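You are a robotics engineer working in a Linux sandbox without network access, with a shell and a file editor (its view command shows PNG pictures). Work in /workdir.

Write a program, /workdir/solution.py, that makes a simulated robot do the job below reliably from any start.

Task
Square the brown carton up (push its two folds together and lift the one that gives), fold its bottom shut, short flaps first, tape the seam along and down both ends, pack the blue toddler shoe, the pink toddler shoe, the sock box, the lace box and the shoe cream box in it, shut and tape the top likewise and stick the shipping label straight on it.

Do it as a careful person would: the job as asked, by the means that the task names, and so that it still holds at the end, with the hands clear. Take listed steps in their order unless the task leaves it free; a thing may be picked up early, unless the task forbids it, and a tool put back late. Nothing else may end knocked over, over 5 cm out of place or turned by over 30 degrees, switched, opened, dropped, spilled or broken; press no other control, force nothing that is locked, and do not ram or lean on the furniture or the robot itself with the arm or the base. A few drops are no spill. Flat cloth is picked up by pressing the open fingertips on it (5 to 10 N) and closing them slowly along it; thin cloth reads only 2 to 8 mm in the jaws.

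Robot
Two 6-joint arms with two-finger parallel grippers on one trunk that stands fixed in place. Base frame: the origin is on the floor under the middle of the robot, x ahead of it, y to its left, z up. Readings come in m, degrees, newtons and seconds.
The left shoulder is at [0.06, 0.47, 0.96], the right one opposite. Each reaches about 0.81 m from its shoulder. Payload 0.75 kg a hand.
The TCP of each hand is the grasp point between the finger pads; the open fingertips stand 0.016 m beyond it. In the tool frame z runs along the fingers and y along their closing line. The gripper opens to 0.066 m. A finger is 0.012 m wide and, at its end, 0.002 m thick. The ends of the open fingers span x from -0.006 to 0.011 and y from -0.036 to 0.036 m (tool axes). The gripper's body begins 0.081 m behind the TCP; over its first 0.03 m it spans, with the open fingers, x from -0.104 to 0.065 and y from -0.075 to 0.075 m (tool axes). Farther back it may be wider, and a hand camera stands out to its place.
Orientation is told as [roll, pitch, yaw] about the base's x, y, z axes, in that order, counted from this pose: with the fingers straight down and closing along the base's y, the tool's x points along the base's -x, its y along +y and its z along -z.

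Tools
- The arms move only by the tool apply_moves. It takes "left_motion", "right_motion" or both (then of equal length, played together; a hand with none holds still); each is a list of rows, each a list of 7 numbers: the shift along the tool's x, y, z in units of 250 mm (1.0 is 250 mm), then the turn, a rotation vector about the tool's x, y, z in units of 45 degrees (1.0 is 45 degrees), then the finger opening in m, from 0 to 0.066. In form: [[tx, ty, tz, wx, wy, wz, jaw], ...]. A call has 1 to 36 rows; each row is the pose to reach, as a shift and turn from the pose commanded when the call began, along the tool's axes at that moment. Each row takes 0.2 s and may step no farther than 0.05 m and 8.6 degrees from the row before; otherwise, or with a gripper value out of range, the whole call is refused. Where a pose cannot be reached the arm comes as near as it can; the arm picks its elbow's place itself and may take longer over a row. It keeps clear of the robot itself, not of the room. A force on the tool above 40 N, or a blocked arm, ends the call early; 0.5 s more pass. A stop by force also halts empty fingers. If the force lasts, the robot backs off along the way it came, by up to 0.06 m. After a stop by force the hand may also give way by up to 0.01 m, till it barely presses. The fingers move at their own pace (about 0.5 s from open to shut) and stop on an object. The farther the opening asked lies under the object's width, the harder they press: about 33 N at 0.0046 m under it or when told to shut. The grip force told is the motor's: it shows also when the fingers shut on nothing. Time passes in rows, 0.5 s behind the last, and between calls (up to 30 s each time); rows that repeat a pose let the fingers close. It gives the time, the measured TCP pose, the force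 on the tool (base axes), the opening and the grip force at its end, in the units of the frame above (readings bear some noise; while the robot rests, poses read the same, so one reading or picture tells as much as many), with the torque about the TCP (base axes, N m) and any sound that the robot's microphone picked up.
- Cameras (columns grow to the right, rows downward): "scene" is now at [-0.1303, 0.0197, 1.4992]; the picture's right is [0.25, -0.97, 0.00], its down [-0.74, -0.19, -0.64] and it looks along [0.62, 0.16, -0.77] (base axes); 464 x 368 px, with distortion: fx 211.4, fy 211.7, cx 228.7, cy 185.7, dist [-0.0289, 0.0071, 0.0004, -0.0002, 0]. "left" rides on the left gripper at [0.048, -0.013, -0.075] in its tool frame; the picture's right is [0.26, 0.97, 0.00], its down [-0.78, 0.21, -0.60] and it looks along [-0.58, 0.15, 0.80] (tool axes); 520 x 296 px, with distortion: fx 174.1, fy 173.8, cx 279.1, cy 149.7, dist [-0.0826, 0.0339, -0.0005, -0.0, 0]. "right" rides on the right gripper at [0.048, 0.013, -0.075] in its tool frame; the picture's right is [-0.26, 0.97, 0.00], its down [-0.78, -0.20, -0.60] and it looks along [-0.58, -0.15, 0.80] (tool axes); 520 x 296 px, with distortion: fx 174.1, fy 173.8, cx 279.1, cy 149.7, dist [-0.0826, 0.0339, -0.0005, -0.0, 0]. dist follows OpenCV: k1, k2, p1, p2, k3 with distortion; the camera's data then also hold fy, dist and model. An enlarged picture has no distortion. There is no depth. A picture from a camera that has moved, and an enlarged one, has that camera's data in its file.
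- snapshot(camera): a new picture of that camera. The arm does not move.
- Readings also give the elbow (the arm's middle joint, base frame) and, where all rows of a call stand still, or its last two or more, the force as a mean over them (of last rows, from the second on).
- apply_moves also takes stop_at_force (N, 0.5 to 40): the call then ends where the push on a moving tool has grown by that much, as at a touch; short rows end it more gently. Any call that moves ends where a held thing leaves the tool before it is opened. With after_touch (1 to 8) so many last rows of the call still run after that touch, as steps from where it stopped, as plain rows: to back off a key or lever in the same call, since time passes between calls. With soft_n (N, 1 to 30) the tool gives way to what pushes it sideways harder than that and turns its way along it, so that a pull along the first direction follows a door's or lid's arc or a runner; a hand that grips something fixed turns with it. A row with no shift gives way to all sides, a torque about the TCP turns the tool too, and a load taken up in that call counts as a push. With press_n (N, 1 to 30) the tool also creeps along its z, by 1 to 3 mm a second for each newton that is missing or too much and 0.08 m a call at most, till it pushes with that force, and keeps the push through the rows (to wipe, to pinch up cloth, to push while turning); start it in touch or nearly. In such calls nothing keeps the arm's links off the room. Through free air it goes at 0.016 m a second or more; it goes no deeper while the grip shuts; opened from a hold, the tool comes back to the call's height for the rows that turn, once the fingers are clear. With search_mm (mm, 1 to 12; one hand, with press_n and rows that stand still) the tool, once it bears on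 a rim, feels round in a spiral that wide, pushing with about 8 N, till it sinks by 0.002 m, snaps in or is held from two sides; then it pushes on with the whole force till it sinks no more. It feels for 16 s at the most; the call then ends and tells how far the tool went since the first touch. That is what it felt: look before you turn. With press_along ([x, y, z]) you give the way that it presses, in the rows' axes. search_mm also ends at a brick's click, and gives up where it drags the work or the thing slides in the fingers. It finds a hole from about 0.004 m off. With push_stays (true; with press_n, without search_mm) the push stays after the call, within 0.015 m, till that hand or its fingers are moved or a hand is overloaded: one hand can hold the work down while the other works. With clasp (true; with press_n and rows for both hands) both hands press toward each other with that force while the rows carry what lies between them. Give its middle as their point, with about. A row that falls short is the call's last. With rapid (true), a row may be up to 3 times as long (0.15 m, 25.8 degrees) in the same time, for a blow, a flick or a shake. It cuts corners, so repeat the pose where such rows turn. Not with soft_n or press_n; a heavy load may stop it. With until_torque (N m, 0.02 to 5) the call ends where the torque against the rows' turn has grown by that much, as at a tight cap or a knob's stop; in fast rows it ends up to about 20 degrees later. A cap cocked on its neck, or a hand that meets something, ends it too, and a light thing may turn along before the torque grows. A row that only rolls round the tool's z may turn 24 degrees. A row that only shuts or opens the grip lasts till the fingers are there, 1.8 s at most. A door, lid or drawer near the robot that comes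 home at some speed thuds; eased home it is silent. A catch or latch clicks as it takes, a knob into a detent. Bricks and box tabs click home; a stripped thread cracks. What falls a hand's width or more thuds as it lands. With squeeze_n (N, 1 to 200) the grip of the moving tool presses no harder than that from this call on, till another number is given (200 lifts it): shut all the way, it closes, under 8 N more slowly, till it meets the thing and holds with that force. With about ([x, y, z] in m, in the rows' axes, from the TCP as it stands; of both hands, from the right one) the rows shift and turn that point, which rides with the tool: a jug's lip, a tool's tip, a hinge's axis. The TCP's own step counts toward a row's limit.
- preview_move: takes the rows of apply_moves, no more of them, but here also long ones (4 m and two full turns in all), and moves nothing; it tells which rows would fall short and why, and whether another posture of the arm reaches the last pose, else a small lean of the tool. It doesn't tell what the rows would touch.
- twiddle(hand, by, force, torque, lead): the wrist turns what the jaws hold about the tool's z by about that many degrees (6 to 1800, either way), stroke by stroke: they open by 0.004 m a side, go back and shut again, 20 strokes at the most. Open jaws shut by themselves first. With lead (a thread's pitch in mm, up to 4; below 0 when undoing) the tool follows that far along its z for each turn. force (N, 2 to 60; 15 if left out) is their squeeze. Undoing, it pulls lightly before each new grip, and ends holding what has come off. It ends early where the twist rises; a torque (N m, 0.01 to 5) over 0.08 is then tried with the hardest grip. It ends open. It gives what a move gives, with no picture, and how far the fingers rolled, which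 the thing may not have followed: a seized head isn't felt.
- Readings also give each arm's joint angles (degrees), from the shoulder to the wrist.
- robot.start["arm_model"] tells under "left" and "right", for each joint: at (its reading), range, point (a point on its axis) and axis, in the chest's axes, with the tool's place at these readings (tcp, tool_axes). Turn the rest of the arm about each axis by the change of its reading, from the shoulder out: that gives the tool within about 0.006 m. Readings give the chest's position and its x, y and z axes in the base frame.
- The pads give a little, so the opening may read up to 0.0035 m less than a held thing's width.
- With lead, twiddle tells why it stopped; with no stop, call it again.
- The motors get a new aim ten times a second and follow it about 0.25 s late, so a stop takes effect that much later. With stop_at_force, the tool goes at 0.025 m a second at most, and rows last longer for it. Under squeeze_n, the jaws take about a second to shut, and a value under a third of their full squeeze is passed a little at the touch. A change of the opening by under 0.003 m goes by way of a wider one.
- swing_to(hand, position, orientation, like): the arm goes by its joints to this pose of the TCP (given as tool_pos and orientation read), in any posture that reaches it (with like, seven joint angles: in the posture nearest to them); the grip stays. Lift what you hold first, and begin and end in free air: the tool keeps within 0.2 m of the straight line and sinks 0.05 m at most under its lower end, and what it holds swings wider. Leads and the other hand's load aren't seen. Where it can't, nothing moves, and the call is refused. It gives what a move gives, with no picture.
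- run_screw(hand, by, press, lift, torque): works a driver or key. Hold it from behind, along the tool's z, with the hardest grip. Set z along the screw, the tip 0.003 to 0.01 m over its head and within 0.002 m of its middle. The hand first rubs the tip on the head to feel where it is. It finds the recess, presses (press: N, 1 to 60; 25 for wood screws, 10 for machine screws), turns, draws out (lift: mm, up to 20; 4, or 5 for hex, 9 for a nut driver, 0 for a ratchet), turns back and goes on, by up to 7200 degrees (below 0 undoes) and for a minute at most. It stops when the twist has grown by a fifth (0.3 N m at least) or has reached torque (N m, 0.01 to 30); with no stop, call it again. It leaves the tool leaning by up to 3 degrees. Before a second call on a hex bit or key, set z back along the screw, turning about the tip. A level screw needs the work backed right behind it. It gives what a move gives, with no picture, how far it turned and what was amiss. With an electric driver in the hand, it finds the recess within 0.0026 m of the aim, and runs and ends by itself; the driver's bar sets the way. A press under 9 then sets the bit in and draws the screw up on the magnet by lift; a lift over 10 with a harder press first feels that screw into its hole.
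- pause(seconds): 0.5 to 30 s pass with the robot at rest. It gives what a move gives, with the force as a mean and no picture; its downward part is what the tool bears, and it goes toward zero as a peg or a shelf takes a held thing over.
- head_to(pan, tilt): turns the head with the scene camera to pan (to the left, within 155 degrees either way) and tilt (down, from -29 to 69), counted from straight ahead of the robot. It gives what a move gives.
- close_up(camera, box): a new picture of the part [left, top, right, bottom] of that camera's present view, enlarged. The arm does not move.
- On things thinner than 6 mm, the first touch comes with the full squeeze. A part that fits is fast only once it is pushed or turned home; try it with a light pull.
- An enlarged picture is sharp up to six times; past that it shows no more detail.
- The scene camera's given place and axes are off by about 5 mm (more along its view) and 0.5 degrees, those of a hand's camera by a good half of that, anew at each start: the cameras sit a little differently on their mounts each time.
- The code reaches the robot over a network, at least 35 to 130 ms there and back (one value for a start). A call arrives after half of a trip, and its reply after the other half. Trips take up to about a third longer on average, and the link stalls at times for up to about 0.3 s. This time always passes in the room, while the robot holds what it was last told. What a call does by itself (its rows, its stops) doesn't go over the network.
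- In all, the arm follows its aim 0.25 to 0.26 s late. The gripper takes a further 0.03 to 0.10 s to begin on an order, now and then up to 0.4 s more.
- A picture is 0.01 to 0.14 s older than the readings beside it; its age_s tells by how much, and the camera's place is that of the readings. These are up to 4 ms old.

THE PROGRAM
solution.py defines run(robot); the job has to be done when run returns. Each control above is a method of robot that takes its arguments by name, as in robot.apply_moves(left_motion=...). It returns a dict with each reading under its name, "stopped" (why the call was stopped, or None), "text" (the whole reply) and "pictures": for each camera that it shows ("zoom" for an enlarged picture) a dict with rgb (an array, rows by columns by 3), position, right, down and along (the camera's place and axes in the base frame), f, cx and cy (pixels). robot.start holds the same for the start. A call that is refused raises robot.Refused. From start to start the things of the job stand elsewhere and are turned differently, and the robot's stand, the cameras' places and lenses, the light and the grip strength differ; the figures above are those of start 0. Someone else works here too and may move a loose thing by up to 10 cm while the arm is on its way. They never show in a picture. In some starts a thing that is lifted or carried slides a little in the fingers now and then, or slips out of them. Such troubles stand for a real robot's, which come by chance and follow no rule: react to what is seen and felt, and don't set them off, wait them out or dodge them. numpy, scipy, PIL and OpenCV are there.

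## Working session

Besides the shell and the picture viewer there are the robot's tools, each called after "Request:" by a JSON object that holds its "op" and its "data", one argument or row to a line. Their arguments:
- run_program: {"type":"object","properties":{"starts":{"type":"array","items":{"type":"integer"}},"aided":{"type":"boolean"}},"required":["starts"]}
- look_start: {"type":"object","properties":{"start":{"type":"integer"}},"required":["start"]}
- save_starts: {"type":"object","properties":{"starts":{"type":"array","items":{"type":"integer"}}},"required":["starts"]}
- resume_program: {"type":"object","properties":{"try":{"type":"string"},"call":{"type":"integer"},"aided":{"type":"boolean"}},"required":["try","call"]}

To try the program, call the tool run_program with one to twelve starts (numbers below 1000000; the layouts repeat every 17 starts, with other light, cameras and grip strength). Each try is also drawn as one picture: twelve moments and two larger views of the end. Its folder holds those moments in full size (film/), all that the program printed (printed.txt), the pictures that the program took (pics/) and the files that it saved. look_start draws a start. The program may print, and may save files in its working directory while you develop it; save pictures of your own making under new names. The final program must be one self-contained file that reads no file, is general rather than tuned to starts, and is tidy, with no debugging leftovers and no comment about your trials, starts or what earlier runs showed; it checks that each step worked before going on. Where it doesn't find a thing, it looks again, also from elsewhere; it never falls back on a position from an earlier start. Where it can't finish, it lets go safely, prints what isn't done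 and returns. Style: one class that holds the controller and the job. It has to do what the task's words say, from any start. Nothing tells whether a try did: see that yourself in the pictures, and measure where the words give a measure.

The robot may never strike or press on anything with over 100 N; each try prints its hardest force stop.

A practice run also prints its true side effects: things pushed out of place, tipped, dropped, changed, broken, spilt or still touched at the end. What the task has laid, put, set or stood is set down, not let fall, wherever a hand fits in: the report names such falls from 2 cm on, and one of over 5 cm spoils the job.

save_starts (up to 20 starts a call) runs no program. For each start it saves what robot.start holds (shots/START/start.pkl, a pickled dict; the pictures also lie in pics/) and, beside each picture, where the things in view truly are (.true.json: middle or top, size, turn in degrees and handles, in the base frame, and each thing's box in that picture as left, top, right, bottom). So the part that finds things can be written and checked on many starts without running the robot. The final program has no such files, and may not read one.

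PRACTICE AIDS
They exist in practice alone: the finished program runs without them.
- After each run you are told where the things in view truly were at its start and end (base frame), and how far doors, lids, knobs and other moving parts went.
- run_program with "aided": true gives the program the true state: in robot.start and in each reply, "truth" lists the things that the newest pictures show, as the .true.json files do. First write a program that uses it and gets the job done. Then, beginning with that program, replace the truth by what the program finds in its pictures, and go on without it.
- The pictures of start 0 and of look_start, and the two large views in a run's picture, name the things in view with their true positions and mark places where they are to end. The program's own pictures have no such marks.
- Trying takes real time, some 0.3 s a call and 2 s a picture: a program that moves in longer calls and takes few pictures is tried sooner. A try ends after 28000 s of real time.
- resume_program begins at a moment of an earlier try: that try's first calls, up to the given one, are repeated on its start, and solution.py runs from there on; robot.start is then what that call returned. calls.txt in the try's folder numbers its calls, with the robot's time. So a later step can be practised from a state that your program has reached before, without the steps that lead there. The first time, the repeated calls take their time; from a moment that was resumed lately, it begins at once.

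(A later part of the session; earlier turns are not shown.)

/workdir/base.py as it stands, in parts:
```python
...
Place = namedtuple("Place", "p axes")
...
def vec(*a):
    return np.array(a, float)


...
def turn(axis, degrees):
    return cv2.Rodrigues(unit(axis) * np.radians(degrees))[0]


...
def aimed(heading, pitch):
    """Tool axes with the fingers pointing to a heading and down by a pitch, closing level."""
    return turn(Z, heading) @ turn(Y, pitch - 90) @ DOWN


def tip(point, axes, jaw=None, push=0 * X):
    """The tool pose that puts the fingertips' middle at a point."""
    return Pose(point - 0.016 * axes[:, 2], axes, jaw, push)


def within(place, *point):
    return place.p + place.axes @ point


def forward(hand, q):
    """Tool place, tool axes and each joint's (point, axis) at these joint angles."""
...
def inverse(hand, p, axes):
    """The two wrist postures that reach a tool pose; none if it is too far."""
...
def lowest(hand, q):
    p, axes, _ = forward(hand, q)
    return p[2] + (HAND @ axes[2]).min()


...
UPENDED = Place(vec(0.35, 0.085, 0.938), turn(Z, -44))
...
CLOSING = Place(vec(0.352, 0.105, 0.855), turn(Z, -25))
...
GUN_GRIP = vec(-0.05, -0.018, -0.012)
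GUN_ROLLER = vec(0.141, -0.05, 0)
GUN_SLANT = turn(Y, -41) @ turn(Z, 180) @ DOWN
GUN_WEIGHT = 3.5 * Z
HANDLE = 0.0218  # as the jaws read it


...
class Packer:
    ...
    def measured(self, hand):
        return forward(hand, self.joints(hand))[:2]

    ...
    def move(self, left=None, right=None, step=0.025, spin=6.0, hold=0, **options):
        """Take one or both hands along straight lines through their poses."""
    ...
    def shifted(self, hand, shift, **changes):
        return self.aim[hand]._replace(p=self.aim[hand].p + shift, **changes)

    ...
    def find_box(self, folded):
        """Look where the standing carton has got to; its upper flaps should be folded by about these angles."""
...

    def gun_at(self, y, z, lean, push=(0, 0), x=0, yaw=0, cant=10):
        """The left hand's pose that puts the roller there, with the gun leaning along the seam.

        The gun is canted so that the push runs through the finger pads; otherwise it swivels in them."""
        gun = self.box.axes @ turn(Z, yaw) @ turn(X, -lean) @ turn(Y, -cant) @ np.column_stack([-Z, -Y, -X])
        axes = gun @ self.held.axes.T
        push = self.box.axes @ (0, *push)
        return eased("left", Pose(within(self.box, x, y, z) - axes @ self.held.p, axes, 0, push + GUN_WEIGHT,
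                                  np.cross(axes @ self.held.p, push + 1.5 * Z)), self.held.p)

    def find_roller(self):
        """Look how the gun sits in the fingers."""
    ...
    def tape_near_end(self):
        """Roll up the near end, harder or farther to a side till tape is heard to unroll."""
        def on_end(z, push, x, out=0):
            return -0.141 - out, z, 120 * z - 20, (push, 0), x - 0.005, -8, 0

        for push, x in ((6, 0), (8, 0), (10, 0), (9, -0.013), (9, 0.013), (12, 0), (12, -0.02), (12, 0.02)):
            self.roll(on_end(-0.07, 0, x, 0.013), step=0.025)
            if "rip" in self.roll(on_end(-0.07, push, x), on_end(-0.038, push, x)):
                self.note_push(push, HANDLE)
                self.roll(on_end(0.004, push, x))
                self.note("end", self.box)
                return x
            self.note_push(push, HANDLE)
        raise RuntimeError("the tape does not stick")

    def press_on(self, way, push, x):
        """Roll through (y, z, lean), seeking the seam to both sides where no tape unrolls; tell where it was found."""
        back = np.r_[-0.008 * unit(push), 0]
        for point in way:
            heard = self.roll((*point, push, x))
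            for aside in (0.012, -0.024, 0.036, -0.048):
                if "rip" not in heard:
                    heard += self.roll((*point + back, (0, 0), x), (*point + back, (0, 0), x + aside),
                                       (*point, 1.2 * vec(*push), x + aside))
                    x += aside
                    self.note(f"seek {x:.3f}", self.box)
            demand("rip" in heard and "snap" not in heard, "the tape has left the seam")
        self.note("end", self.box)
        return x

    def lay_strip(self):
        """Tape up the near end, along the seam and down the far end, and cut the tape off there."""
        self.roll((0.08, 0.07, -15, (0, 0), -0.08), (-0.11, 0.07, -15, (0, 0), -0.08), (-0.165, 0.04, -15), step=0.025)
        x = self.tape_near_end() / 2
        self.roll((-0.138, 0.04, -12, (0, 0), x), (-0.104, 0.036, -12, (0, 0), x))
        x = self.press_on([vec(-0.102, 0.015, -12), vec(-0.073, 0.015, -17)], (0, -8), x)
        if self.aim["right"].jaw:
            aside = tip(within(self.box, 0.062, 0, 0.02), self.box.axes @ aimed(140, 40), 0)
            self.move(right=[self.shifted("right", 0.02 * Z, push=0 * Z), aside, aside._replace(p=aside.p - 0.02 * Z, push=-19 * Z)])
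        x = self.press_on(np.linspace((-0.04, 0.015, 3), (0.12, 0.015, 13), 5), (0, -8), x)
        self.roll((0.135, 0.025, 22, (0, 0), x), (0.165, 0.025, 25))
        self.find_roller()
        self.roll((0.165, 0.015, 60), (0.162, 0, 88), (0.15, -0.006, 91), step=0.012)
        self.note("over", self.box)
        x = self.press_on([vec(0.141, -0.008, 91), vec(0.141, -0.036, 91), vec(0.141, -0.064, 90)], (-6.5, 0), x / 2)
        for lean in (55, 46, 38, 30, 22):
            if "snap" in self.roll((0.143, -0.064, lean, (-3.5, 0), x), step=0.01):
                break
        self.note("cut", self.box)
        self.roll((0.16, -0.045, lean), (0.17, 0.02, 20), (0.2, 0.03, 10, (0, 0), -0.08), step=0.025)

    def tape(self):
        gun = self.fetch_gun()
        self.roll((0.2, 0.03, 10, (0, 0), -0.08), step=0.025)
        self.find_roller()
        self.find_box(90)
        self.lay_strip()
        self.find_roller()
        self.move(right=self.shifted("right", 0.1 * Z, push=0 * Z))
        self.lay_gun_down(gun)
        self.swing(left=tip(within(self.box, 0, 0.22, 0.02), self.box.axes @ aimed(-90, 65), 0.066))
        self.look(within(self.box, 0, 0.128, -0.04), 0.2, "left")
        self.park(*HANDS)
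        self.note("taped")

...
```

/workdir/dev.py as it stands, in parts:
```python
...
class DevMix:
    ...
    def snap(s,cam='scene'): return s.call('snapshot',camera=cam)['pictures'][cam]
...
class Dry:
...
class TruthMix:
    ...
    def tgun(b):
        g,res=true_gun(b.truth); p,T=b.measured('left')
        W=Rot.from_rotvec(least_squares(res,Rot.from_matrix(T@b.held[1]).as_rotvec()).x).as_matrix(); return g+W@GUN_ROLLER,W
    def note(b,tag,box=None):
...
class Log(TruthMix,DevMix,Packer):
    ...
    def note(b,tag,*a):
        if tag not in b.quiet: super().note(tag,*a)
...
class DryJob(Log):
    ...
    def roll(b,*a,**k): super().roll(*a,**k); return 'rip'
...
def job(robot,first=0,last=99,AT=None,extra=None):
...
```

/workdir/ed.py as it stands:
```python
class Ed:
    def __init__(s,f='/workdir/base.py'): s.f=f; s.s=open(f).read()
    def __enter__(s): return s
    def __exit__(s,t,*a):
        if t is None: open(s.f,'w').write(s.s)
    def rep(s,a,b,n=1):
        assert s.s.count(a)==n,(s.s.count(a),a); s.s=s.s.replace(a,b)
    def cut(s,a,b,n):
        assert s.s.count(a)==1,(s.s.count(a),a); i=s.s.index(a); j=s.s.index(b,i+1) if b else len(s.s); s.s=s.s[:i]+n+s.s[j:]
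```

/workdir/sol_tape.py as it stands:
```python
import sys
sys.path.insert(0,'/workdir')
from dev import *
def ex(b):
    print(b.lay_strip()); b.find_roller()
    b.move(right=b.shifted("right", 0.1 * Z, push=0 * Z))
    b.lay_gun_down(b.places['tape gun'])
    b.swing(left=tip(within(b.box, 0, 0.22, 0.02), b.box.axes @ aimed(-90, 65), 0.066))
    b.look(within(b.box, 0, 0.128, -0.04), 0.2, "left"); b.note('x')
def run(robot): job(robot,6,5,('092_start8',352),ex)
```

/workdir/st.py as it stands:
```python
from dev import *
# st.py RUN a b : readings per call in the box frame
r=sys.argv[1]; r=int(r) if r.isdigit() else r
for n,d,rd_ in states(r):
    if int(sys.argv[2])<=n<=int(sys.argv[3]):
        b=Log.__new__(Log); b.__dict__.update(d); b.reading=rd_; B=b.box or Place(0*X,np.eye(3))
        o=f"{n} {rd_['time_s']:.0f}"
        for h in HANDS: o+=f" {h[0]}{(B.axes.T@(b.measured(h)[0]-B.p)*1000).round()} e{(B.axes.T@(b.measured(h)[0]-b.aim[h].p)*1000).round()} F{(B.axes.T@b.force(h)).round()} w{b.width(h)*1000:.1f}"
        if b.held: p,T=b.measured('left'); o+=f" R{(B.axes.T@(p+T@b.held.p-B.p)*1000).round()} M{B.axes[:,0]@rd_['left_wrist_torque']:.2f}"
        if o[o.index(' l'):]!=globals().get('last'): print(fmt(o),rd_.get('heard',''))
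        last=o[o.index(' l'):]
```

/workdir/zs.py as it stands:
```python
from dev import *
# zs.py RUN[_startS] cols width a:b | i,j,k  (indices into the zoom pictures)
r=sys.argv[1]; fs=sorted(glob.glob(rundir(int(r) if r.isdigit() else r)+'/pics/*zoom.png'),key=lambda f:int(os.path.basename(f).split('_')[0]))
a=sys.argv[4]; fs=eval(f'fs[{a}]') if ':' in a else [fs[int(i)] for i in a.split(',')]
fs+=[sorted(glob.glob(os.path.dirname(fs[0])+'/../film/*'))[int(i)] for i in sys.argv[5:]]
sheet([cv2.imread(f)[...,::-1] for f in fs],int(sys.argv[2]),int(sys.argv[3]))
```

View /workdir/pics/a.png

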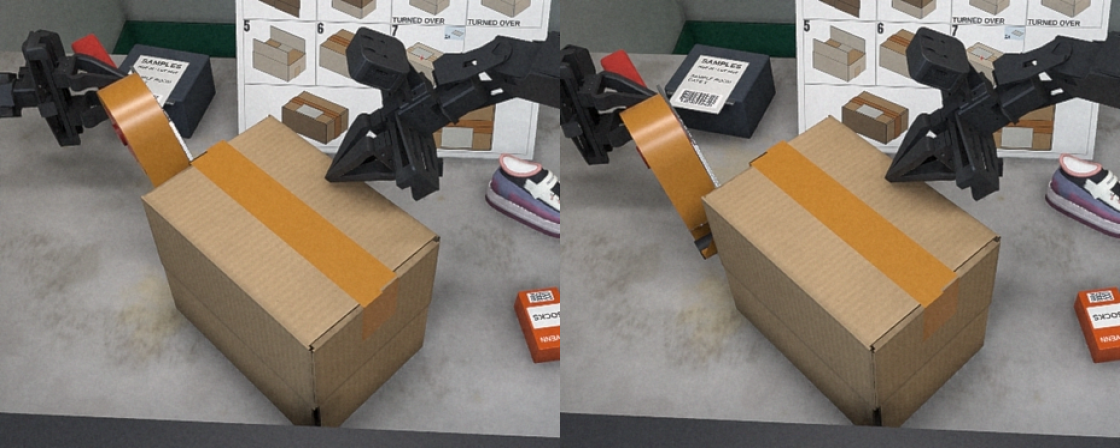

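```bash
cd /workdir && python st.py 101 362 384 | sed 's/ r\[.*w0.0//'; grep -n "seek 0.018" runs/101_start8/log.txt;  python st.py 98 383 396 | sed 's/ r\[.*w0.0//'
```

```text
362 694 l[-23 -179 215] e[-2 -4 1] F[5 -6 -2] w22.8 r[24 32 20] e[9 3 10] F[1 3 18] w64.6 R[0 -105 38] M0.05 
363 695 l[-25 -179 197] e[-3 -6 4] F[3 -5 5] w22.1 r[24 32 20] e[9 3 10] F[2 3 18] w64.6 R[1 -109 19] M0.46 rip
364 696 l[-24 -163 188] e[-2 -4 1] F[3 -4 3] w21.8 r[24 32 20] e[9 3 10] F[1 3 17] w64.6 R[0 -76 17] M0.35 rip
366 700 l[-24 -163 188] e[-3 -4 1] F[3 -3 2] w22.1 R[-0 -75 17] M0.38 
367 704 l[-24 -66 209] e[-2 -4 3] F[3 -2 5] w22.1 R[-1 -42 19] M0.34 rip, rip
368 706 l[-23 -18 210] e[-2 -4 4] F[4 -2 3] w22.1 R[0 -3 19] M0.17 rip
369 708 l[-24 30 211] e[-2 -5 4] F[3 -2 6] w22.1 R[1 37 20] M0.14 rip
370 710 l[-22 77 211] e[-0 -6 5] F[-3 -2 4] w22.1 R[1 75 20] M-0.01 rip
371 712 l[-21 126 212] e[1 -5 5] F[-4 -2 4] w21.8 R[3 114 21] M-0.13 
372 714 l[-9 127 212] e[1 -4 5] F[1 0 9] w21.8 R[15 117 21] M0.03 rip
375 718 l[-22 214 211] e[0 -2 1] F[-4 -2 -7] w21.8 R[-0 163 26] M0.27 
376 719 l[-21 214 211] e[0 -2 1] F[-3 -2 -6] w21.8 R[-0 163 26] M0.20 
377 719 l[-21 214 211] e[0 -2 1] F[-3 -2 -6] w21.8 R[14 162 25] M0.20 
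378 725 l[-17 337 24] e[3 -6 1] F[-0 1 -2] w21.8 R[-0 143 -3] M0.40 
380 726 l[-12 335 22] e[2 1 1] F[3 13 -5] w22.1 R[8 141 -3] M0.30 rip
381 728 l[-8 326 -4] e[6 -8 3] F[-3 2 -1] w23.1 R[9 133 -30] M0.46 rip
382 729 l[-8 325 -30] e[6 -8 3] F[-3 4 -1] w23.1 R[7 132 -59] M0.40 
383 731 l[3 325 -34] e[5 -9 -2] F[3 13 -7] w23.5 R[19 131 -62] M0.63 
7:r r [384] seek 0.018 box[351 90 938] -43 tilt0 rack91 l90 r90 f90 b90 L e[5 -9 -2] F[4 13 -7] w24 roller[-22 133 -70] lean92 side-6 inhand[171 39 100] M0.63 w23.5
383 728 l[1 339 19] e[3 -7 1] F[0 1 -1] w21.8 R[0 143 -7] M0.37 
385 729 l[0 335 18] e[3 -2 -4] F[4 14 -7] w22.1 R[2 138 -4] M0.42 rip
386 730 l[0 334 7] e[3 -3 1] F[-2 6 -1] w22.1 R[2 137 -17] M0.35 rip
387 731 l[3 334 -9] e[5 -3 3] F[-4 3 -1] w22.1 R[4 138 -35] M0.38 rip
388 733 l[3 333 -26] e[6 -4 2] F[-4 2 -1] w22.1 R[4 137 -52] M0.47 
390 736 l[2 276 74] e[4 -9 -4] F[6 4 -6] w23.1 R[1 131 -61] M0.19 
391 737 l[1 252 94] e[4 -9 -5] F[4 5 -5] w23.1 R[-0 130 -62] M0.19 
392 738 l[1 229 110] e[3 -9 -4] F[5 4 -4] w23.1 R[-0 131 -62] M0.15 
393 740 l[-0 210 125] e[2 -3 -0] F[4 5 -4] w23.1 R[2 137 -59] M0.20 
394 741 l[-2 190 137] e[0 4 4] F[4 6 0] w23.1 R[2 145 -56] M0.36 
396 743 l[-81 203 226] e[1 1 -2] F[3 2 -2] w22.4 R[-79 201 28] M0.04 snap
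```

```bash
cd /workdir && cat > solution.py <<'E'
import sys
sys.path.insert(0,'/workdir')
from dev import *
def ex(b):
    b.roll((0.15,-0.016,91))
    for z in (-0.016,-0.026,-0.036,-0.046,-0.056,-0.066,-0.076):
        b.roll((0.143,z,91,(-6,0),0)); b.note(str(z),b.box)
    for lean in (70,55,46,38,30,22,14):
        h=b.roll((0.143,-0.07,lean,(-4,0),0),step=0.01); b.note(str(lean),b.box)
        if 'snap' in h: break
def run(robot): job(robot,6,5,('101_start8',378),ex)
E
```

```text
(no output)
```

Request:
{"op": "resume_program", "data": {
  "try": "101_start8",
  "call": 378,
  "aided": true
}}

```text
start 8: the program ran to its end; ended at 745 s after 31 calls; force stops 0; side effects: pk carton back bottom is still touched; pk gun is still touched; picture: runs/102_start8/film.png
truly, at the start (base frame, m): blue toddler shoe middle [0.275, -0.291, 0.781], turned 180.0 degrees; brown carton inside top [0.421, 0.277, 0.828], turned -100.0 degrees; pink toddler shoe middle [0.538, -0.223, 0.781], turned -116.0 degrees; sock box middle [0.354, -0.202, 0.756], turned 101.0 degrees; lace box middle [0.338, -0.096, 0.752], turned -157.0 degrees; shoe cream box middle [0.44, -0.072, 0.757], turned 133.0 degrees; shipping label middle [0.697, 0.328, 0.815], turned -101.0 degrees; brown carton right bottom flap middle [0.341, 0.077, 0.745], turned to -0.0 degrees (shut 90.0, open 0.0); brown carton back bottom flap middle [0.344, 0.118, 0.752], turned to 0.0 degrees (shut 90.0, open 0.0); brown carton back wall middle [0.441, 0.101, 0.752], turned to 178.0 degrees (shut 90.0, open 0.0); brown carton back top flap middle [0.539, 0.085, 0.752], turned to 0.0 degrees (shut 90.0, open 0.0); brown carton front bottom flap middle [0.372, 0.285, 0.742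], turned to 0.0 degrees (shut 90.0, open 0.0); brown carton left bottom flap middle [0.383, 0.324, 0.749], turned to 0.0 degrees (shut 90.0, open 0.0); brown carton left wall middle [0.476, 0.308, 0.749], turned to 2.0 degrees (shut 90.0, open 0.0); carton leaflet middle [0.737, -0.011, 0.873], turned -90.0 degrees; brown carton front top flap middle [0.567, 0.252, 0.742], turned to 0.0 degrees (shut 90.0, open 0.0)
truly, at the end (base frame, m): brown carton middle [0.285, 0.147, 0.881], turned -133.0 degrees; blue toddler shoe middle [0.275, -0.291, 0.781], turned 180.0 degrees; brown carton inside top [0.349, 0.088, 0.931], turned -133.0 degrees; pink toddler shoe middle [0.538, -0.223, 0.781], turned -116.0 degrees; sock box middle [0.354, -0.202, 0.756], turned 101.0 degrees; lace box middle [0.596, -0.352, 0.752], turned 180.0 degrees; shoe cream box middle [0.448, -0.354, 0.757], turned -104.0 degrees; shipping label middle [0.697, 0.328, 0.815], turned -101.0 degrees; brown carton back bottom flap middle [0.384, 0.061, 0.937], turned to 90.3 degrees (shut 90.0, open 0.0); brown carton back wall middle [0.415, 0.032, 0.881], turned to 88.6 degrees (shut 90.0, open 0.0); red tape gun middle [0.429, 0.22, 1.03], turned -111.0 degrees; brown carton right bottom flap middle [0.293, 0.029, 0.933], turned to 90.0 degrees (shut 90.0, open 0.0); brown carton left bottom flap middle [0.408, 0.15, 0.933], turned to 90.0 degrees (shut 90.0, open 0.0); brown carton front bottom flap middle [0.317, 0.118, 0.937], turned to 90.2 degrees (shut 90.0, open 0.0); brown carton right wall middle [0.264, -0.004, 0.881], turned to 91.4 degrees (shut 90.0, open 0.0); brown carton back top flap middle [0.415, 0.033, 0.783], turned to 1.4 degrees (shut 90.0, open 0.0)
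truly, parts that move: brown carton right bottom flap turns from 90 (shut) to 0 (open) degrees: -0 at the start, -0 to 90 on the way, 90 at the end; brown carton back bottom flap turns from 90 (shut) to 0 (open) degrees: 0 at the start, 0 to 90.3 on the way, 90.3 at the end; brown carton back wall turns from 90 (shut) to 0 (open) degrees: 178 at the start, 88.6 to 178 on the way, 88.6 at the end; brown carton back top flap turns from 90 (shut) to 0 (open) degrees: 0 at the start, 0 to 1.4 on the way, 1.4 at the end; brown carton front bottom flap turns from 90 (shut) to 0 (open) degrees: 0 at the start, 0 to 90.3 on the way, 90.2 at the end; brown carton left bottom flap turns from 90 (shut) to 0 (open) degrees: 0 at the start, 0 to 90 on the way, 90 at the end; brown carton left wall turns from 90 (shut) to 0 (open) degrees: 2 at the start, 2 to 91.4 on the way, 91.4 at the end; brown carton front top flap turns from 90 (shut) to 0 (open) degrees: 0 at the start, 0 to 4.6 on the way, 0.1 at the end
END 409
```

```bash
cd /workdir; ./lg 102
```

```text
102_start8
r [383] -0.016 e[2 -1 -2] F[3 14 -6] w22 roller[-6 142 -21] lean91 side7 inhand[150 39 126] M0.35 w22.1
[385] -0.026 L e[2 -2 3] F[-1 7 -1] w22 roller[-8 141 -27] lean91 side7 inhand[151 40 125] M0.32 w22.1
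r [387] -0.036 L e[5 -4 3] F[-2 4 -2] w22 roller[-11 141 -41] lean90 side5 inhand[153 42 121] M0.40 w22.1
[389] -0.046 L e[5 -6 4] F[-3 3 -0] w22 roller[-19 138 -49] lean91 side1 inhand[158 41 116] M0.37 w22.4
[391] -0.056 L e[5 -6 5] F[-4 3 -1] w22 roller[-19 138 -59] lean91 side1 inhand[158 42 116] M0.36 w22.4
[393] -0.066 L e[6 -6 3] F[-2 2 -1] w22 roller[-19 138 -71] lean91 side1 inhand[159 41 115] M0.43 w22.4
[395] -0.076 L e[6 -6 3] F[-3 1 -0] w22 roller[-21 138 -81] lean91 side1 inhand[160 42 113] M0.43 w22.4
[397] 70 L e[4 -11 -5] F[3 6 -6] w23 roller[-27 141 -90] lean66 side-1 inhand[158 53 110] M0.41 w22.8
[399] 55 L e[5 -15 -4] F[3 4 -5] w23 roller[-26 140 -86] lean51 side-1 inhand[157 52 111] M0.32 w22.8
[401] 46 L e[4 -10 -2] F[4 6 -4] w23 roller[-26 147 -84] lean42 side-0 inhand[158 53 109] M0.26 w22.8
[403] 38 L e[2 -2 2] F[3 7 -3] w23 roller[-23 156 -78] lean34 side2 inhand[158 51 110] M0.38 w22.8
[405] 30 L e[-0 4 6] F[2 10 1] w23 roller[-21 166 -72] lean25 side3 inhand[156 51 111] M0.53 w22.8
[407] 22 e[0 8 12] F[2 10 2] w23 roller[-20 174 -65] lean16 side3 inhand[157 53 109] M0.63 w22.8
[409] 14 L e[0 11 19] F[2 10 6] w23 roller[-22 181 -54] lean7 side3 inhand[160 54 103] M0.73 w23.1
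```

```bash
cd /workdir && cat > solution.py <<'E'
import sys
sys.path.insert(0,'/workdir')
from dev import *
def ex(b):
    y=-0.075
    b.roll((y,0.025,3))
    def true_held():
        b.snap(); P,W=b.tgun(); p,T=b.measured('left'); b.held=Place(T.T@(P-p),T.T@W)
    for cant,f,x in ((16,8,-0.003),(19,8,0),(22,8,0),(13,8,0.014),(13,8,0.021),(13,4,0)):
        true_held()
        print(cant,f,x,end=': ')
        b.roll((y,0.028,3,(0,0),x,0,cant))
        b.roll((y,0.016,3,(0,-f),x,0,cant)); print('|',end='')
        for i in range(2):
            y+=0.016; b.roll((y,0.016,3,(0,-f),x,0,cant)); print('|',end='')
        b.note('',b.box)
        b.roll((y,0.028,3,(0,0),x,0,cant))
def run(robot): job(robot,6,5,('101_start8',366),ex)
E
```

```text
(no output)
```

Request:
{"op": "resume_program", "data": {
  "try": "101_start8",
  "call": 366,
  "aided": true
}}

```text
start 8: the program ran to its end; ended at 741 s after 45 calls; force stops 0; side effects: pk carton back bottom is still touched; pk gun is still touched; picture: runs/103_start8/film.png
truly, at the start (base frame, m): blue toddler shoe middle [0.275, -0.291, 0.781], turned 180.0 degrees; brown carton inside top [0.421, 0.277, 0.828], turned -100.0 degrees; pink toddler shoe middle [0.538, -0.223, 0.781], turned -116.0 degrees; sock box middle [0.354, -0.202, 0.756], turned 101.0 degrees; lace box middle [0.338, -0.096, 0.752], turned -157.0 degrees; shoe cream box middle [0.44, -0.072, 0.757], turned 133.0 degrees; shipping label middle [0.697, 0.328, 0.815], turned -101.0 degrees; brown carton right bottom flap middle [0.341, 0.077, 0.745], turned to -0.0 degrees (shut 90.0, open 0.0); brown carton back bottom flap middle [0.344, 0.118, 0.752], turned to 0.0 degrees (shut 90.0, open 0.0); brown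 carton back wall middle [0.441, 0.101, 0.752], turned to 178.0 degrees (shut 90.0, open 0.0); brown carton back top flap middle [0.539, 0.085, 0.752], turned to 0.0 degrees (shut 90.0, open 0.0); brown carton front bottom flap middle [0.372, 0.285, 0.742], turned to 0.0 degrees (shut 90.0, open 0.0); brown carton left bottom flap middle [0.383, 0.324, 0.749], turned to 0.0 degrees (shut 90.0, open 0.0); brown carton left wall middle [0.476, 0.308, 0.749], turned to 2.0 degrees (shut 90.0, open 0.0); carton leaflet middle [0.737, -0.011, 0.873], turned -90.0 degrees; brown carton front top flap middle [0.567, 0.252, 0.742], turned to 0.0 degrees (shut 90.0, open 0.0)
truly, at the end (base frame, m): brown carton middle [0.284, 0.149, 0.881], turned -133.0 degrees; blue toddler shoe middle [0.275, -0.291, 0.781], turned 180.0 degrees; brown carton inside top [0.348, 0.09, 0.931], turned -133.0 degrees; pink toddler shoe middle [0.538, -0.223, 0.781], turned -116.0 degrees; sock box middle [0.354, -0.202, 0.756], turned 101.0 degrees; lace box middle [0.596, -0.352, 0.752], turned 180.0 degrees; shoe cream box middle [0.448, -0.354, 0.757], turned -104.0 degrees; shipping label middle [0.697, 0.328, 0.815], turned -101.0 degrees; brown carton back bottom flap middle [0.383, 0.063, 0.937], turned to 90.3 degrees (shut 90.0, open 0.0); brown carton back wall middle [0.414, 0.033, 0.881], turned to 88.7 degrees (shut 90.0, open 0.0); red tape gun middle [0.384, 0.169, 1.107], turned -52.0 degrees; brown carton right bottom flap middle [0.292, 0.03, 0.933], turned to 90.0 degrees (shut 90.0, open 0.0); brown carton left bottom flap middle [0.407, 0.152, 0.933], turned to 90.0 degrees (shut 90.0, open 0.0); brown carton front bottom flap middle [0.316, 0.119, 0.937], turned to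 90.2 degrees (shut 90.0, open 0.0); brown carton right wall middle [0.263, -0.002, 0.881], turned to 91.3 degrees (shut 90.0, open 0.0); brown carton back top flap middle [0.414, 0.034, 0.783], turned to 0.2 degrees (shut 90.0, open 0.0)
truly, parts that move: brown carton right bottom flap turns from 90 (shut) to 0 (open) degrees: -0 at the start, -0 to 90 on the way, 90 at the end; brown carton back bottom flap turns from 90 (shut) to 0 (open) degrees: 0 at the start, 0 to 90.3 on the way, 90.3 at the end; brown carton back wall turns from 90 (shut) to 0 (open) degrees: 178 at the start, 88.6 to 178 on the way, 88.7 at the end; brown carton back top flap turns from 90 (shut) to 0 (open) degrees: 0 at the start, 0 to 0.2 on the way, 0.2 at the end; brown carton front bottom flap turns from 90 (shut) to 0 (open) degrees: 0 at the start, 0 to 90.3 on the way, 90.2 at the end; brown carton left bottom flap turns from 90 (shut) to 0 (open) degrees: 0 at the start, 0 to 90 on the way, 90 at the end; brown carton left wall turns from 90 (shut) to 0 (open) degrees: 2 at the start, 2 to 2 on the way, 2 at the end; brown carton front top flap turns from 90 (shut) to 0 (open) degrees: 0 at the start, 0 to 4.6 on the way, 1.6 at the end
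END 411
```

```bash
cd /workdir; ./lg 103
```

```text
103_start8
16 8 -0.003: |r |r |[375] e[-2 -4 -0] F[4 -3 3] w22 roller[5 -42 17] lean3 side18 inhand[146 35 128] M0.14 w22.1
19 8 0: ||r |[382] L e[-2 -4 2] F[2 -3 4] w22 roller[6 -12 18] lean4 side20 inhand[144 33 130] M0.18 w22.1
22 8 0: |||[389] L e[-2 -4 3] F[3 -3 4] w22 roller[2 20 17] lean4 side22 inhand[145 33 130] M0.15 w22.1
13 8 0.014: r ||r |[396] L e[-2 -4 1] F[3 -0 4] w22 roller[15 54 16] lean3 side12 inhand[147 35 128] M0.21 w22.1
13 8 0.021: |||[403] L e[-2 -5 0] F[4 -1 4] w22 roller[20 84 15] lean3 side12 inhand[147 35 127] M0.11 w22.1
13 4 0: |||[410] L e[-0 -2 -0] F[-4 -1 -5] w22 roller[3 124 15] lean2 side13 inhand[147 36 127] M0.34 w22.1
```

```bash
cd /workdir
grep -h " box \[\|cut\|snap" runs/088_start14/log.txt | cut -c1-200
python - <<'E'
from ed import Ed
with Ed() as e:
    e.rep('x=0, yaw=0, cant=10):','x=0, yaw=0, cant=17):')
    e.rep('''        The gun is canted so that the push runs through the finger pads; otherwise it swivels in them."""''','''        The gun is canted so that a push swivels its handle against the hand's body, where it cannot give way."""''')
    e.rep('x - 0.005, -8, 0\n','x - 0.003, -11, 4\n')
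    e.rep('((6, 0), (8, 0), (10, 0), (9, -0.013), (9, 0.013), (12, 0), (12, -0.02), (12, 0.02))','((6.5, 0), (8.5, 0), (8.5, -0.013), (8.5, 0.013), (11, 0), (11, -0.024), (11, 0.024))')
    e.rep('''        for point in way:
            heard = self.roll((*point, push, x))
''','''        self.roll((*way[0] + back, (0, 0), x), (*way[0], push, x))
        for point in way[1:]:
            heard = self.roll((*point, push, x))
''')
    e.cut('        x = self.tape_near_end() / 2','    def tape(self):','''        x = self.tape_near_end() + 0.004
        self.roll((-0.138, 0.04, -12, (0, 0), x), (-0.104, 0.036, -12, (0, 0), x))
        x = self.press_on([vec(-0.102, 0.016, -12), vec(-0.072, 0.016, -17)], (0, -8.5), x)
        if self.aim["right"].jaw:
            aside = tip(within(self.box, 0.062, 0, 0.02), self.box.axes @ aimed(140, 40), 0)
            self.move(right=[self.shifted("right", 0.02 * Z, push=0 * Z), aside, aside._replace(p=aside.p - 0.02 * Z, push=-19 * Z)])
        x = self.press_on(np.linspace((-0.066, 0.016, -2), (0.122, 0.016, 13), 6), (0, -8.5), x) - 0.002
        self.roll((0.135, 0.028, 20, (0, 0), x), (0.16, 0.025, 25, (0, 0), x), (0.165, 0.015, 60, (0, 0), x),
                  (0.162, -0.005, 88, (0, 0), x), step=0.012)
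        self.note("over", self.box)
        x = self.press_on(np.linspace((0.144, -0.014, 91), (0.144, -0.074, 91), 3), (-6.5, 0), x)
        for lean in (55, 46, 38, 30, 22):
            if "snap" in self.roll((0.144, -0.066, lean, (-3.5, 0), x), step=0.01):
                break
        self.note("cut", self.box)
        self.roll((0.17, -0.045, lean), (0.18, 0.02, 20), GUN_READY, step=0.025)

    def seat_gun(self):
        """Press the roller's rim on the carton, so that the handle lies against the hand, and look where it is then."""
        self.roll(GUN_READY, step=0.025)
        self.find_box(90)
        self.find_roller()
        for z, push in ((0.05, 0), (0.02, 11), (0.02, 11), (0.05, 0)):
            self.roll((0.1, z, 5, (0, -push), -0.045, 0, 30), step=0.015)
        self.roll((0.165, 0.035, 25), step=0.025)
        self.find_roller()

''')
    e.rep('''        self.roll((0.2, 0.03, 10, (0, 0), -0.08), step=0.025)
        self.find_roller()
        self.find_box(90)
''','''        self.seat_gun()
''')
    e.rep('GUN_WEIGHT = 3.5 * Z\n','GUN_WEIGHT = 3.5 * Z\nGUN_READY = 0.2, 0.03, 10, (0, 0), -0.08, 0, 5  # beside the carton, as gun_at takes it\n')
E
sed -i 's/print(b.lay_strip());/b.seat_gun(); b.lay_strip();/' sol_tape.py; cp sol_tape.py solution.py; export OMP_NUM_THREADS=1; python dryall.py 2>&1 | grep -v "^[0-9]*:  moves"
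```

```text
!! 320 heard snap
!! 362 heard snap
0: ERR tape the left arm cannot follow its way [0.432 0.557 0.998] [ -24.657   20.142   80.74  -156.957 -103.694   40.52 ] ['tape:1215', 'lay_gun_down:1136', 'move:526'] moves 5
1: ERR tape the left arm cannot follow its way [0.367 0.408 0.944] [   6.789    8.381  104.743 -172.625  -86.626   19.232] ['tape:1215', 'lay_gun_down:1138', 'move:526']
ERR wall tape 0.01 moves 4
2: ERR tape the left arm cannot follow its way [0.41  0.472 0.987] [  -8.724   16.217   87.594 -164.835 -102.387   28.539] ['tape:1215', 'lay_gun_down:1136', 'move:526'] moves 2
3: ERR tape the left arm cannot follow its way [0.396 0.389 0.921] [   9.33    12.88   102.163 -172.451  -80.367   24.022] ['tape:1215', 'lay_gun_down:1138', 'move:526']
ERR wall tape 0.009 moves 2
4: ERR tape the left arm cannot follow its way [0.375 0.479 0.921] [  -6.374    7.601  109.645 -172.295  -78.14    24.058] ['tape:1215', 'lay_gun_down:1138', 'move:526'] moves 2
5: ERR tape the left arm cannot follow its way [0.386 0.381 0.921] [  10.827   11.506  104.156 -172.412  -79.743   24.021] ['tape:1215', 'lay_gun_down:1138', 'move:526']
ERR wall tape -0.011 moves 3
6: ERR tape the left arm cannot follow its way [0.371 0.473 0.921] [  -5.457    6.902  110.6   -172.274  -77.88    24.071] ['tape:1215', 'lay_gun_down:1138', 'move:526'] moves 2
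7: ERR tape the left arm cannot follow its way [0.386 0.447 0.921] [  -0.608    9.654  106.792 -172.358  -78.951   24.031] ['tape:1215', 'lay_gun_down:1138', 'move:526'] moves 3
8: ERR tape the left arm cannot follow its way [0.373 0.483 0.921] [  -7.183    7.276  110.089 -172.285  -78.018   24.064] ['tape:1215', 'lay_gun_down:1138', 'move:526'] moves 2
9: ERR tape the left arm cannot follow its way [0.408 0.376 0.99 ] [   5.286   17.188   85.776 -161.721 -102.435   32.401] ['tape:1215', 'lay_gun_down:1136', 'move:526']
ERR wall tape -0.009 moves 1
10: ERR tape the left arm cannot follow its way [0.364 0.44  0.921] [   0.64     6.05   111.751 -172.246  -77.575   24.09 ] ['tape:1215', 'lay_gun_down:1138', 'move:526'] moves 1
11: ERR tape the left arm cannot follow its way [0.373 0.505 0.921] [ -11.23     7.716  109.487 -172.299  -78.184   24.056] ['tape:1215', 'lay_gun_down:1138', 'move:526'] moves 2
12: ERR tape the left arm cannot follow its way [0.422 0.468 0.991] [  -9.66    17.519   85.243 -161.401 -102.779   33.319] ['tape:1215', 'lay_gun_down:1136', 'move:526'] moves 3
13: ERR wall tape 0.017
ERR wall shut 0.019
ERR tape the left arm cannot follow its way [0.406 0.364 0.99 ] [   7.329   17.639   85.123 -161.935 -102.653   32.119] ['tape:1215', 'lay_gun_down:1136', 'move:526']
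ERR wall tape -0.025 moves 3
14: ERR wall tape 0.019
ERR wall shut 0.02
ERR tape the left arm cannot follow its way [0.396 0.371 0.994] [   5.838   15.447   88.053 -160.669 -102.463   31.649] ['tape:1215', 'lay_gun_down:1136', 'move:526']
ERR wall tape -0.024 moves 1
15: ERR tape the left arm cannot follow its way [0.418 0.448 0.991] [  -6.46    16.912   86.148 -161.356 -102.431   33.215] ['tape:1215', 'lay_gun_down:1136', 'move:526'] moves 2
16: ERR tape the left arm cannot follow its way [0.373 0.486 0.921] [  -7.715    7.404  109.915 -172.289  -78.066   24.062] ['tape:1215', 'lay_gun_down:1138', 'move:526'] moves 2
```

Request:
{"op": "resume_program", "data": {
  "try": "092_start8",
  "call": 352,
  "aided": true
}}

```text
start 8: the program ran to its end; ended at 750 s after 45 calls; force stops 0; side effects: pk carton back bottom is still touched; pk gun is still touched; picture: runs/104_start8/film.png
truly, at the start (base frame, m): blue toddler shoe middle [0.275, -0.291, 0.781], turned 180.0 degrees; brown carton inside top [0.421, 0.277, 0.828], turned -100.0 degrees; pink toddler shoe middle [0.538, -0.223, 0.781], turned -116.0 degrees; sock box middle [0.354, -0.202, 0.756], turned 101.0 degrees; lace box middle [0.338, -0.096, 0.752], turned -157.0 degrees; shoe cream box middle [0.44, -0.072, 0.757], turned 133.0 degrees; shipping label middle [0.697, 0.328, 0.815], turned -101.0 degrees; brown carton right bottom flap middle [0.341, 0.077, 0.745], turned to -0.0 degrees (shut 90.0, open 0.0); brown carton back bottom flap middle [0.344, 0.118, 0.752], turned to 0.0 degrees (shut 90.0, open 0.0); brown carton back wall middle [0.441, 0.101, 0.752], turned to 178.0 degrees (shut 90.0, open 0.0); brown carton back top flap middle [0.539,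 0.085, 0.752], turned to 0.0 degrees (shut 90.0, open 0.0); brown carton front bottom flap middle [0.372, 0.285, 0.742], turned to 0.0 degrees (shut 90.0, open 0.0); brown carton left bottom flap middle [0.383, 0.324, 0.749], turned to 0.0 degrees (shut 90.0, open 0.0); brown carton left wall middle [0.476, 0.308, 0.749], turned to 2.0 degrees (shut 90.0, open 0.0); carton leaflet middle [0.737, -0.011, 0.873], turned -90.0 degrees; brown carton front top flap middle [0.567, 0.252, 0.742], turned to 0.0 degrees (shut 90.0, open 0.0)
truly, at the end (base frame, m): brown carton middle [0.279, 0.144, 0.881], turned -132.0 degrees; blue toddler shoe middle [0.275, -0.291, 0.781], turned 180.0 degrees; brown carton inside top [0.344, 0.086, 0.931], turned -132.0 degrees; pink toddler shoe middle [0.538, -0.223, 0.781], turned -116.0 degrees; sock box middle [0.354, -0.202, 0.756], turned 101.0 degrees; lace box middle [0.596, -0.352, 0.752], turned 180.0 degrees; shoe cream box middle [0.448, -0.354, 0.757], turned -104.0 degrees; shipping label middle [0.697, 0.328, 0.815], turned -101.0 degrees; brown carton back bottom flap middle [0.379, 0.061, 0.937], turned to 90.3 degrees (shut 90.0, open 0.0); brown carton back wall middle [0.411, 0.032, 0.881], turned to 88.6 degrees (shut 90.0, open 0.0); red tape gun middle [0.482, 0.334, 0.898], turned -131.0 degrees; brown carton left bottom flap middle [0.401, 0.15, 0.933], turned to 90.0 degrees (shut 90.0, open 0.0); brown carton right bottom flap middle [0.289, 0.026, 0.933], turned to 90.0 degrees (shut 90.0, open 0.0); brown carton front bottom flap middle [0.311, 0.115, 0.937], turned to 90.2 degrees (shut 90.0, open 0.0); brown carton right wall middle [0.261, -0.007, 0.881], turned to 91.4 degrees (shut 90.0, open 0.0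); brown carton left wall middle [0.429, 0.183, 0.881], turned to 91.4 degrees (shut 90.0, open 0.0)
truly, parts that move: brown carton right bottom flap turns from 90 (shut) to 0 (open) degrees: -0 at the start, -0 to 90 on the way, 90 at the end; brown carton back bottom flap turns from 90 (shut) to 0 (open) degrees: 0 at the start, 0 to 90.3 on the way, 90.3 at the end; brown carton back wall turns from 90 (shut) to 0 (open) degrees: 178 at the start, 88.6 to 178 on the way, 88.6 at the end; brown carton back top flap turns from 90 (shut) to 0 (open) degrees: 0 at the start, 0 to 0 on the way, 0 at the end; brown carton front bottom flap turns from 90 (shut) to 0 (open) degrees: 0 at the start, 0 to 90.3 on the way, 90.2 at the end; brown carton left bottom flap turns from 90 (shut) to 0 (open) degrees: 0 at the start, 0 to 90 on the way, 90 at the end; brown carton left wall turns from 90 (shut) to 0 (open) degrees: 2 at the start, 2 to 91.4 on the way, 91.4 at the end; brown carton front top flap turns from 90 (shut) to 0 (open) degrees: 0 at the start, 0 to 4.7 on the way, 4.7 at the end
ERR RuntimeError('the tape has left the seam') ['ex:5', 'lay 397
```

```bash
cd /workdir; ./lg 104; python zs.py 104 2 560 -2:
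```

```text
104_start8
 box [354 92] -44 true [346 94] -43
held [148 32 120] true [153 30 117] 1
held [136 32 135] true [141 31 131] 1
(6.5 0.67 1.3)r (8.5 1.04 1.7)r [372] end e[8 7 -1] F[1 -5 -7] w24 roller[-13 -142 -9] lean-14 side4 inhand[153 2 124] M-0.99 w23.5
r r [376] end e[-2 -8 2] F[3 -4 2] w22 roller[11 -71 17] lean-19 side18 inhand[139 37 134] M0.34 w22.1
r r r r r r [384] end e[1 2 -5] F[-0 1 -3] w22 roller[-1 139 3] lean10 side14 inhand[145 39 130] M0.40 w22.1
[386] over L e[4 -7 -1] F[-3 -5 -2] w22 roller[-3 153 -15] lean86 side13 inhand[146 43 128] M0.45 w22.1
r r [391] seek 0.014 e[4 -5 -2] F[3 13 -7] w24 roller[-10 135 -83] lean92 side4 inhand[163 42 111] M0.59 w23.5
[393] seek -0.010 e[5 -8 -2] F[2 12 -7] w24 roller[-36 134 -83] lean92 side3 inhand[164 41 111] M0.80 w23.5
[395] seek 0.026 e[5 -7 -1] F[4 14 -6] w24 roller[1 135 -83] lean92 side3 inhand[163 43 109] M0.61 w23.5
[397] seek -0.022 e[6 -11 -3] F[3 11 -7] w24 roller[-49 132 -85] lean92 side1 inhand[165 43 109] M0.57 w23.5
ERR RuntimeError('the tape has left the seam') ['ex:5', 'lay_strip:1192', 'press_on:1175', 'demand:440']
```

View /workdir/pics/a.png

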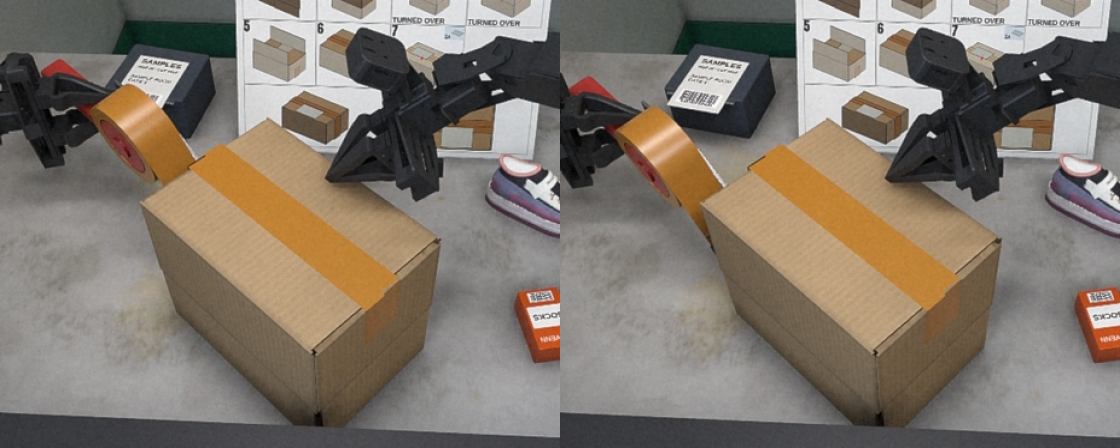

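```bash
cd /workdir
cat dryall.py
python - <<'E'
from ed import Ed
with Ed() as e:
    e.rep('x=0, yaw=0, cant=17):','x=0, yaw=0, cant=13):')
    e.rep('x - 0.003, -11, 4\n','x, -11, 2\n')
    e.rep('((6.5, 0), (8.5, 0), (8.5, -0.013), (8.5, 0.013), (11, 0), (11, -0.024), (11, 0.024))','((6.5, 0), (8.5, 0.004), (8.5, -0.011), (8.5, 0.018), (11, 0.004), (11, -0.022), (11, 0.028))')
    e.rep('x = self.tape_near_end() + 0.004','x = self.tape_near_end() / 2 - 0.002')
    e.rep('x = self.press_on(np.linspace((-0.066, 0.016, -2), (0.122, 0.016, 13), 6), (0, -8.5), x) - 0.002','x = self.press_on(np.linspace((-0.066, 0.016, 0), (0.114, 0.016, 22), 6), (0, -8.5), x) + 0.007')
    e.rep('self.roll((0.135, 0.028, 20, (0, 0), x),','self.roll((0.125, 0.028, 22, (0, 0), x),')
    e.rep('x = self.press_on(np.linspace((0.144, -0.014, 91), (0.144, -0.074, 91), 3), (-6.5, 0), x)','x = self.press_on([vec(0.144, -0.014, 91), vec(0.144, -0.054, 91)], (-5.5, 0), x)')
    e.rep('(0.144, -0.066, lean, (-3.5, 0), x)','(0.144, -0.054, lean, (-3.5, 0), x, 0, 4)')
    e.rep('self.roll((0.1, z, 5, (0, -push), -0.045, 0, 30), step=0.015)','self.roll((0.105, z, 25, (0, -push), -0.01, 0, 26), step=0.015)')
    e.rep('self.roll((0.08, 0.07, -15, (0, 0), -0.08), (-0.11, 0.07, -15, (0, 0), -0.08), (-0.165, 0.04, -15), step=0.025)','self.roll(*[(y, z, -15, (0, 0), x, 0, 2) for x, y, z in ((-0.08, 0.08, 0.07), (-0.08, -0.11, 0.07), (0, -0.165, 0.04))], step=0.025)')
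    e.rep('-0.08, 0, 5  #','-0.08, 0, 2  #')
E
cat > gp.py <<'E'
from dev import *
b=DryJob(Dry(13)); b.held=Place(vec(.141,.032,.131),turn(Y,-5)@GUN_SLANT.T)
print(b.held.axes@(GUN_ROLLER-GUN_GRIP))
for B in (UPENDED,CLOSING):
    b.box=B
    for w in (GUN_READY,(0.105,.02,25,(0,0),-0.01,0,26),(0.165,0.035,25),(0.08,.07,-15,(0,0),-.08,0,2),(-.11,.07,-15,(0,0),-.08,0,2),(-.141,-.07,-28,(0,0),0,-11,2),(-.104,.036,-12),(-.066,.016,0),(-.02,.016,5),(.03,.016,11),(.114,.016,22),(.165,.015,60),(.144,-.054,91),(.144,-.054,30,(0,0),0,0,4)):
        P=b.gun_at(*w); q=inverse('left',P.p,P.axes)[0]
        print(w[:3],q.astype(int),round(0.5+0.3*np.sin(np.radians(-q[1]))*np.sin(np.radians(q[0])),3),round(forward('left',q)[2][4][0][1]+0.04,3),round(lowest('left',q),3))
E
python gp.py
```

```text
from dev import *
from lay import truth
import io,contextlib,traceback
cv2.setNumThreads(1)
def one(s):
    b=DryJob(Dry(s)); T=truth(s); v=loadview(f'/workdir/shots/{s}/pics/000_scene.png'); v=sorted_out(v,bench_colour(v),uncovered(v,{})); g=search(v,THINGS['tape gun'],THINGS['tape gun'].area)
    g.p[0]=np.clip(g.p[0],0.44,0.5); T.setdefault('red tape gun',dict(centre=g.p,yaw=heading(g))); b.T=T
    v=View(None,vec(0.45,-0.2,2),np.column_stack([-Y,-X,-Z]),500,vec(232,187)); P=at_height(v,np.indices((464,374)).T,TABLE)
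    b.room=v._replace(kinds=2*((P[...,1]>g.p[1]-0.96)&(P[...,0]>(0.26 if 12<=s<=15 else 0.225))))
    o=io.StringIO()
    with contextlib.redirect_stdout(o):
        for i,(w,f,*a) in enumerate(b.steps()):
            try: f(*a)
            except Exception as e: print('ERR',w,e,[f'{x.name}:{x.lineno}' for x in traceback.extract_tb(e.__traceback__)][1:-1]); b.park(*HANDS); b.box=b.box or UPENDED
            if b.robot.ymax>g.p[1]+0.21: print('ERR wall',w,round(g.p[1]+0.235-b.robot.ymax,3))
            b.robot.ymax=0
    t=o.getvalue().replace('[0] ','')
    if not os.environ.get('V'): t='\n'.join(l for l in t.split('\n') if 'ERR' in l)+f" moves {t.count(' to ')}"
    return f'{s}: '+t
if __name__=='__main__':
    from multiprocessing import Pool
    with Pool(2) as p: print('\n'.join(p.map(one,[int(a) for a in sys.argv[1:]] or range(17))))
[0.141 0.032 0.129]
(0.2, 0.03, 10) [ 13 -11  95  32  61 -32] 0.514 0.441 1.138
(0.105, 0.02, 25) [ 16 -23 125  76  35 -59] 0.535 0.444 1.092
(0.165, 0.035, 25) [  9  -5  96  54  54 -39] 0.505 0.453 1.127
(0.08, 0.07, -15) [ 67 -14  93 -30  62  22] 0.568 0.252 1.158
(-0.11, 0.07, -15) [ 93   8  67 -42  81  41] 0.455 0.115 1.158
(-0.141, -0.07, -28) [ 94  25  75 -53  62  46] 0.37 0.033 0.99
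(-0.104, 0.036, -12) [ 88   5  83 -50  59  52] 0.472 0.123 1.128
(-0.066, 0.016, 0) [ 76  -6  98 -40  43  51] 0.533 0.194 1.126
(-0.02, 0.016, 5) [ 64 -12 104 -25  34  36] 0.559 0.246 1.125
(0.03, 0.016, 11) [ 48 -15 108   4  30   7] 0.561 0.304 1.122
(0.114, 0.016, 22) [ 20 -11 105  49  43 -35] 0.52 0.406 1.112
(0.165, 0.015, 60) [ -6  17  91  78  75 -41] 0.51 0.558 1.018
(0.144, -0.054, 91) [ -9  44  92  93  87 -46] 0.534 0.583 0.837
(0.144, -0.054, 30) [ 11   6  97  55  55 -43] 0.494 0.431 1.033
(0.2, 0.03, 10) [ 19 -30 126  17  39 -10] 0.551 0.443 1.055
(0.105, 0.02, 25) [  35  -34  150 -166    7 -166] 0.6 0.423 1.009
(0.165, 0.035, 25) [ 10 -23 129  58  29 -41] 0.522 0.467 1.044
(0.08, 0.07, -15) [ 75  -8 103 -46  67  56] 0.542 0.205 1.075
(-0.11, 0.07, -15) [ 90  24  60 -46  85  58] 0.376 0.033 1.075
(-0.141, -0.07, -28) [ 88  48  51 -53  73  53] 0.276 -0.049 0.907
(-0.104, 0.036, -12) [ 86  20  77 -58  68  71] 0.393 0.051 1.045
(-0.066, 0.016, 0) [ 79   5 100 -60  51  84] 0.473 0.141 1.043
(-0.02, 0.016, 5) [ 71  -4 112 -60  41  86] 0.524 0.206 1.042
(0.03, 0.016, 11) [ 59 -14 123 -55  28  80] 0.566 0.28 1.039
(0.114, 0.016, 22) [ 27 -23 132  39  14 -18] 0.556 0.408 1.029
(0.165, 0.015, 60) [-17   3 130  90  66 -67] 0.506 0.599 0.935
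(0.144, -0.054, 91) [-22  46 121  99  88 -77] 0.583 0.631 0.754
(0.144, -0.054, 30) [  9  -6 129  75  32 -60] 0.506 0.462 0.95
```

```bash
cd /workdir && python - <<'E'
from ed import Ed
with Ed() as e:
    e.rep('x=0, yaw=0, cant=13):','x=0, yaw=0, cant=11):')
    e.rep('x = self.tape_near_end() / 2 - 0.002','x = self.tape_near_end() / 2 - 0.003')
    e.rep('((6.5, 0), (8.5, 0.004), (8.5, -0.011), (8.5, 0.018), (11, 0.004), (11, -0.022), (11, 0.028))','((6.5, -0.005), (8.5, -0.005), (8.5, -0.018), (8.5, 0.01), (11, -0.003), (11, -0.028), (11, 0.022))')
    e.rep('(0, -8.5), x) + 0.007','(0, -8.5), x)')
    e.cut('        self.roll((0.125, 0.028, 22','        self.note("over"','''        self.roll((0.125, 0.028, 22, (0, 0), x), (0.163, 0.025, 25))
        self.find_roller()
        self.roll((0.165, 0.015, 60), (0.162, -0.005, 88), step=0.012)
''')
    e.rep('(-5.5, 0), x)','(-5.5, 0), 0.009)')
    e.cut('    def seat_gun(self):','    def tape(self):','')
    e.rep('''        self.seat_gun()
''','')
    e.rep('''and cut the tape off there."""
''','''and cut the tape off there."""
        self.roll(GUN_READY, step=0.025)
        self.find_roller()
        self.find_box(90)
''')
E
sed -i 's/b.seat_gun(); //' sol_tape.py; cp sol_tape.py solution.py; export OMP_NUM_THREADS=1; python dryall.py 2>&1 | grep -v "^[0-9]*:  moves" | cut -c1-170
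```

```text
5: ERR wall tape 0.018 moves 3
9: ERR wall tape 0.02 moves 1
13: ERR wall shut 0.019
ERR wall tape 0.004 moves 3
14: ERR wall shut 0.02
ERR wall tape 0.006 moves 1
```

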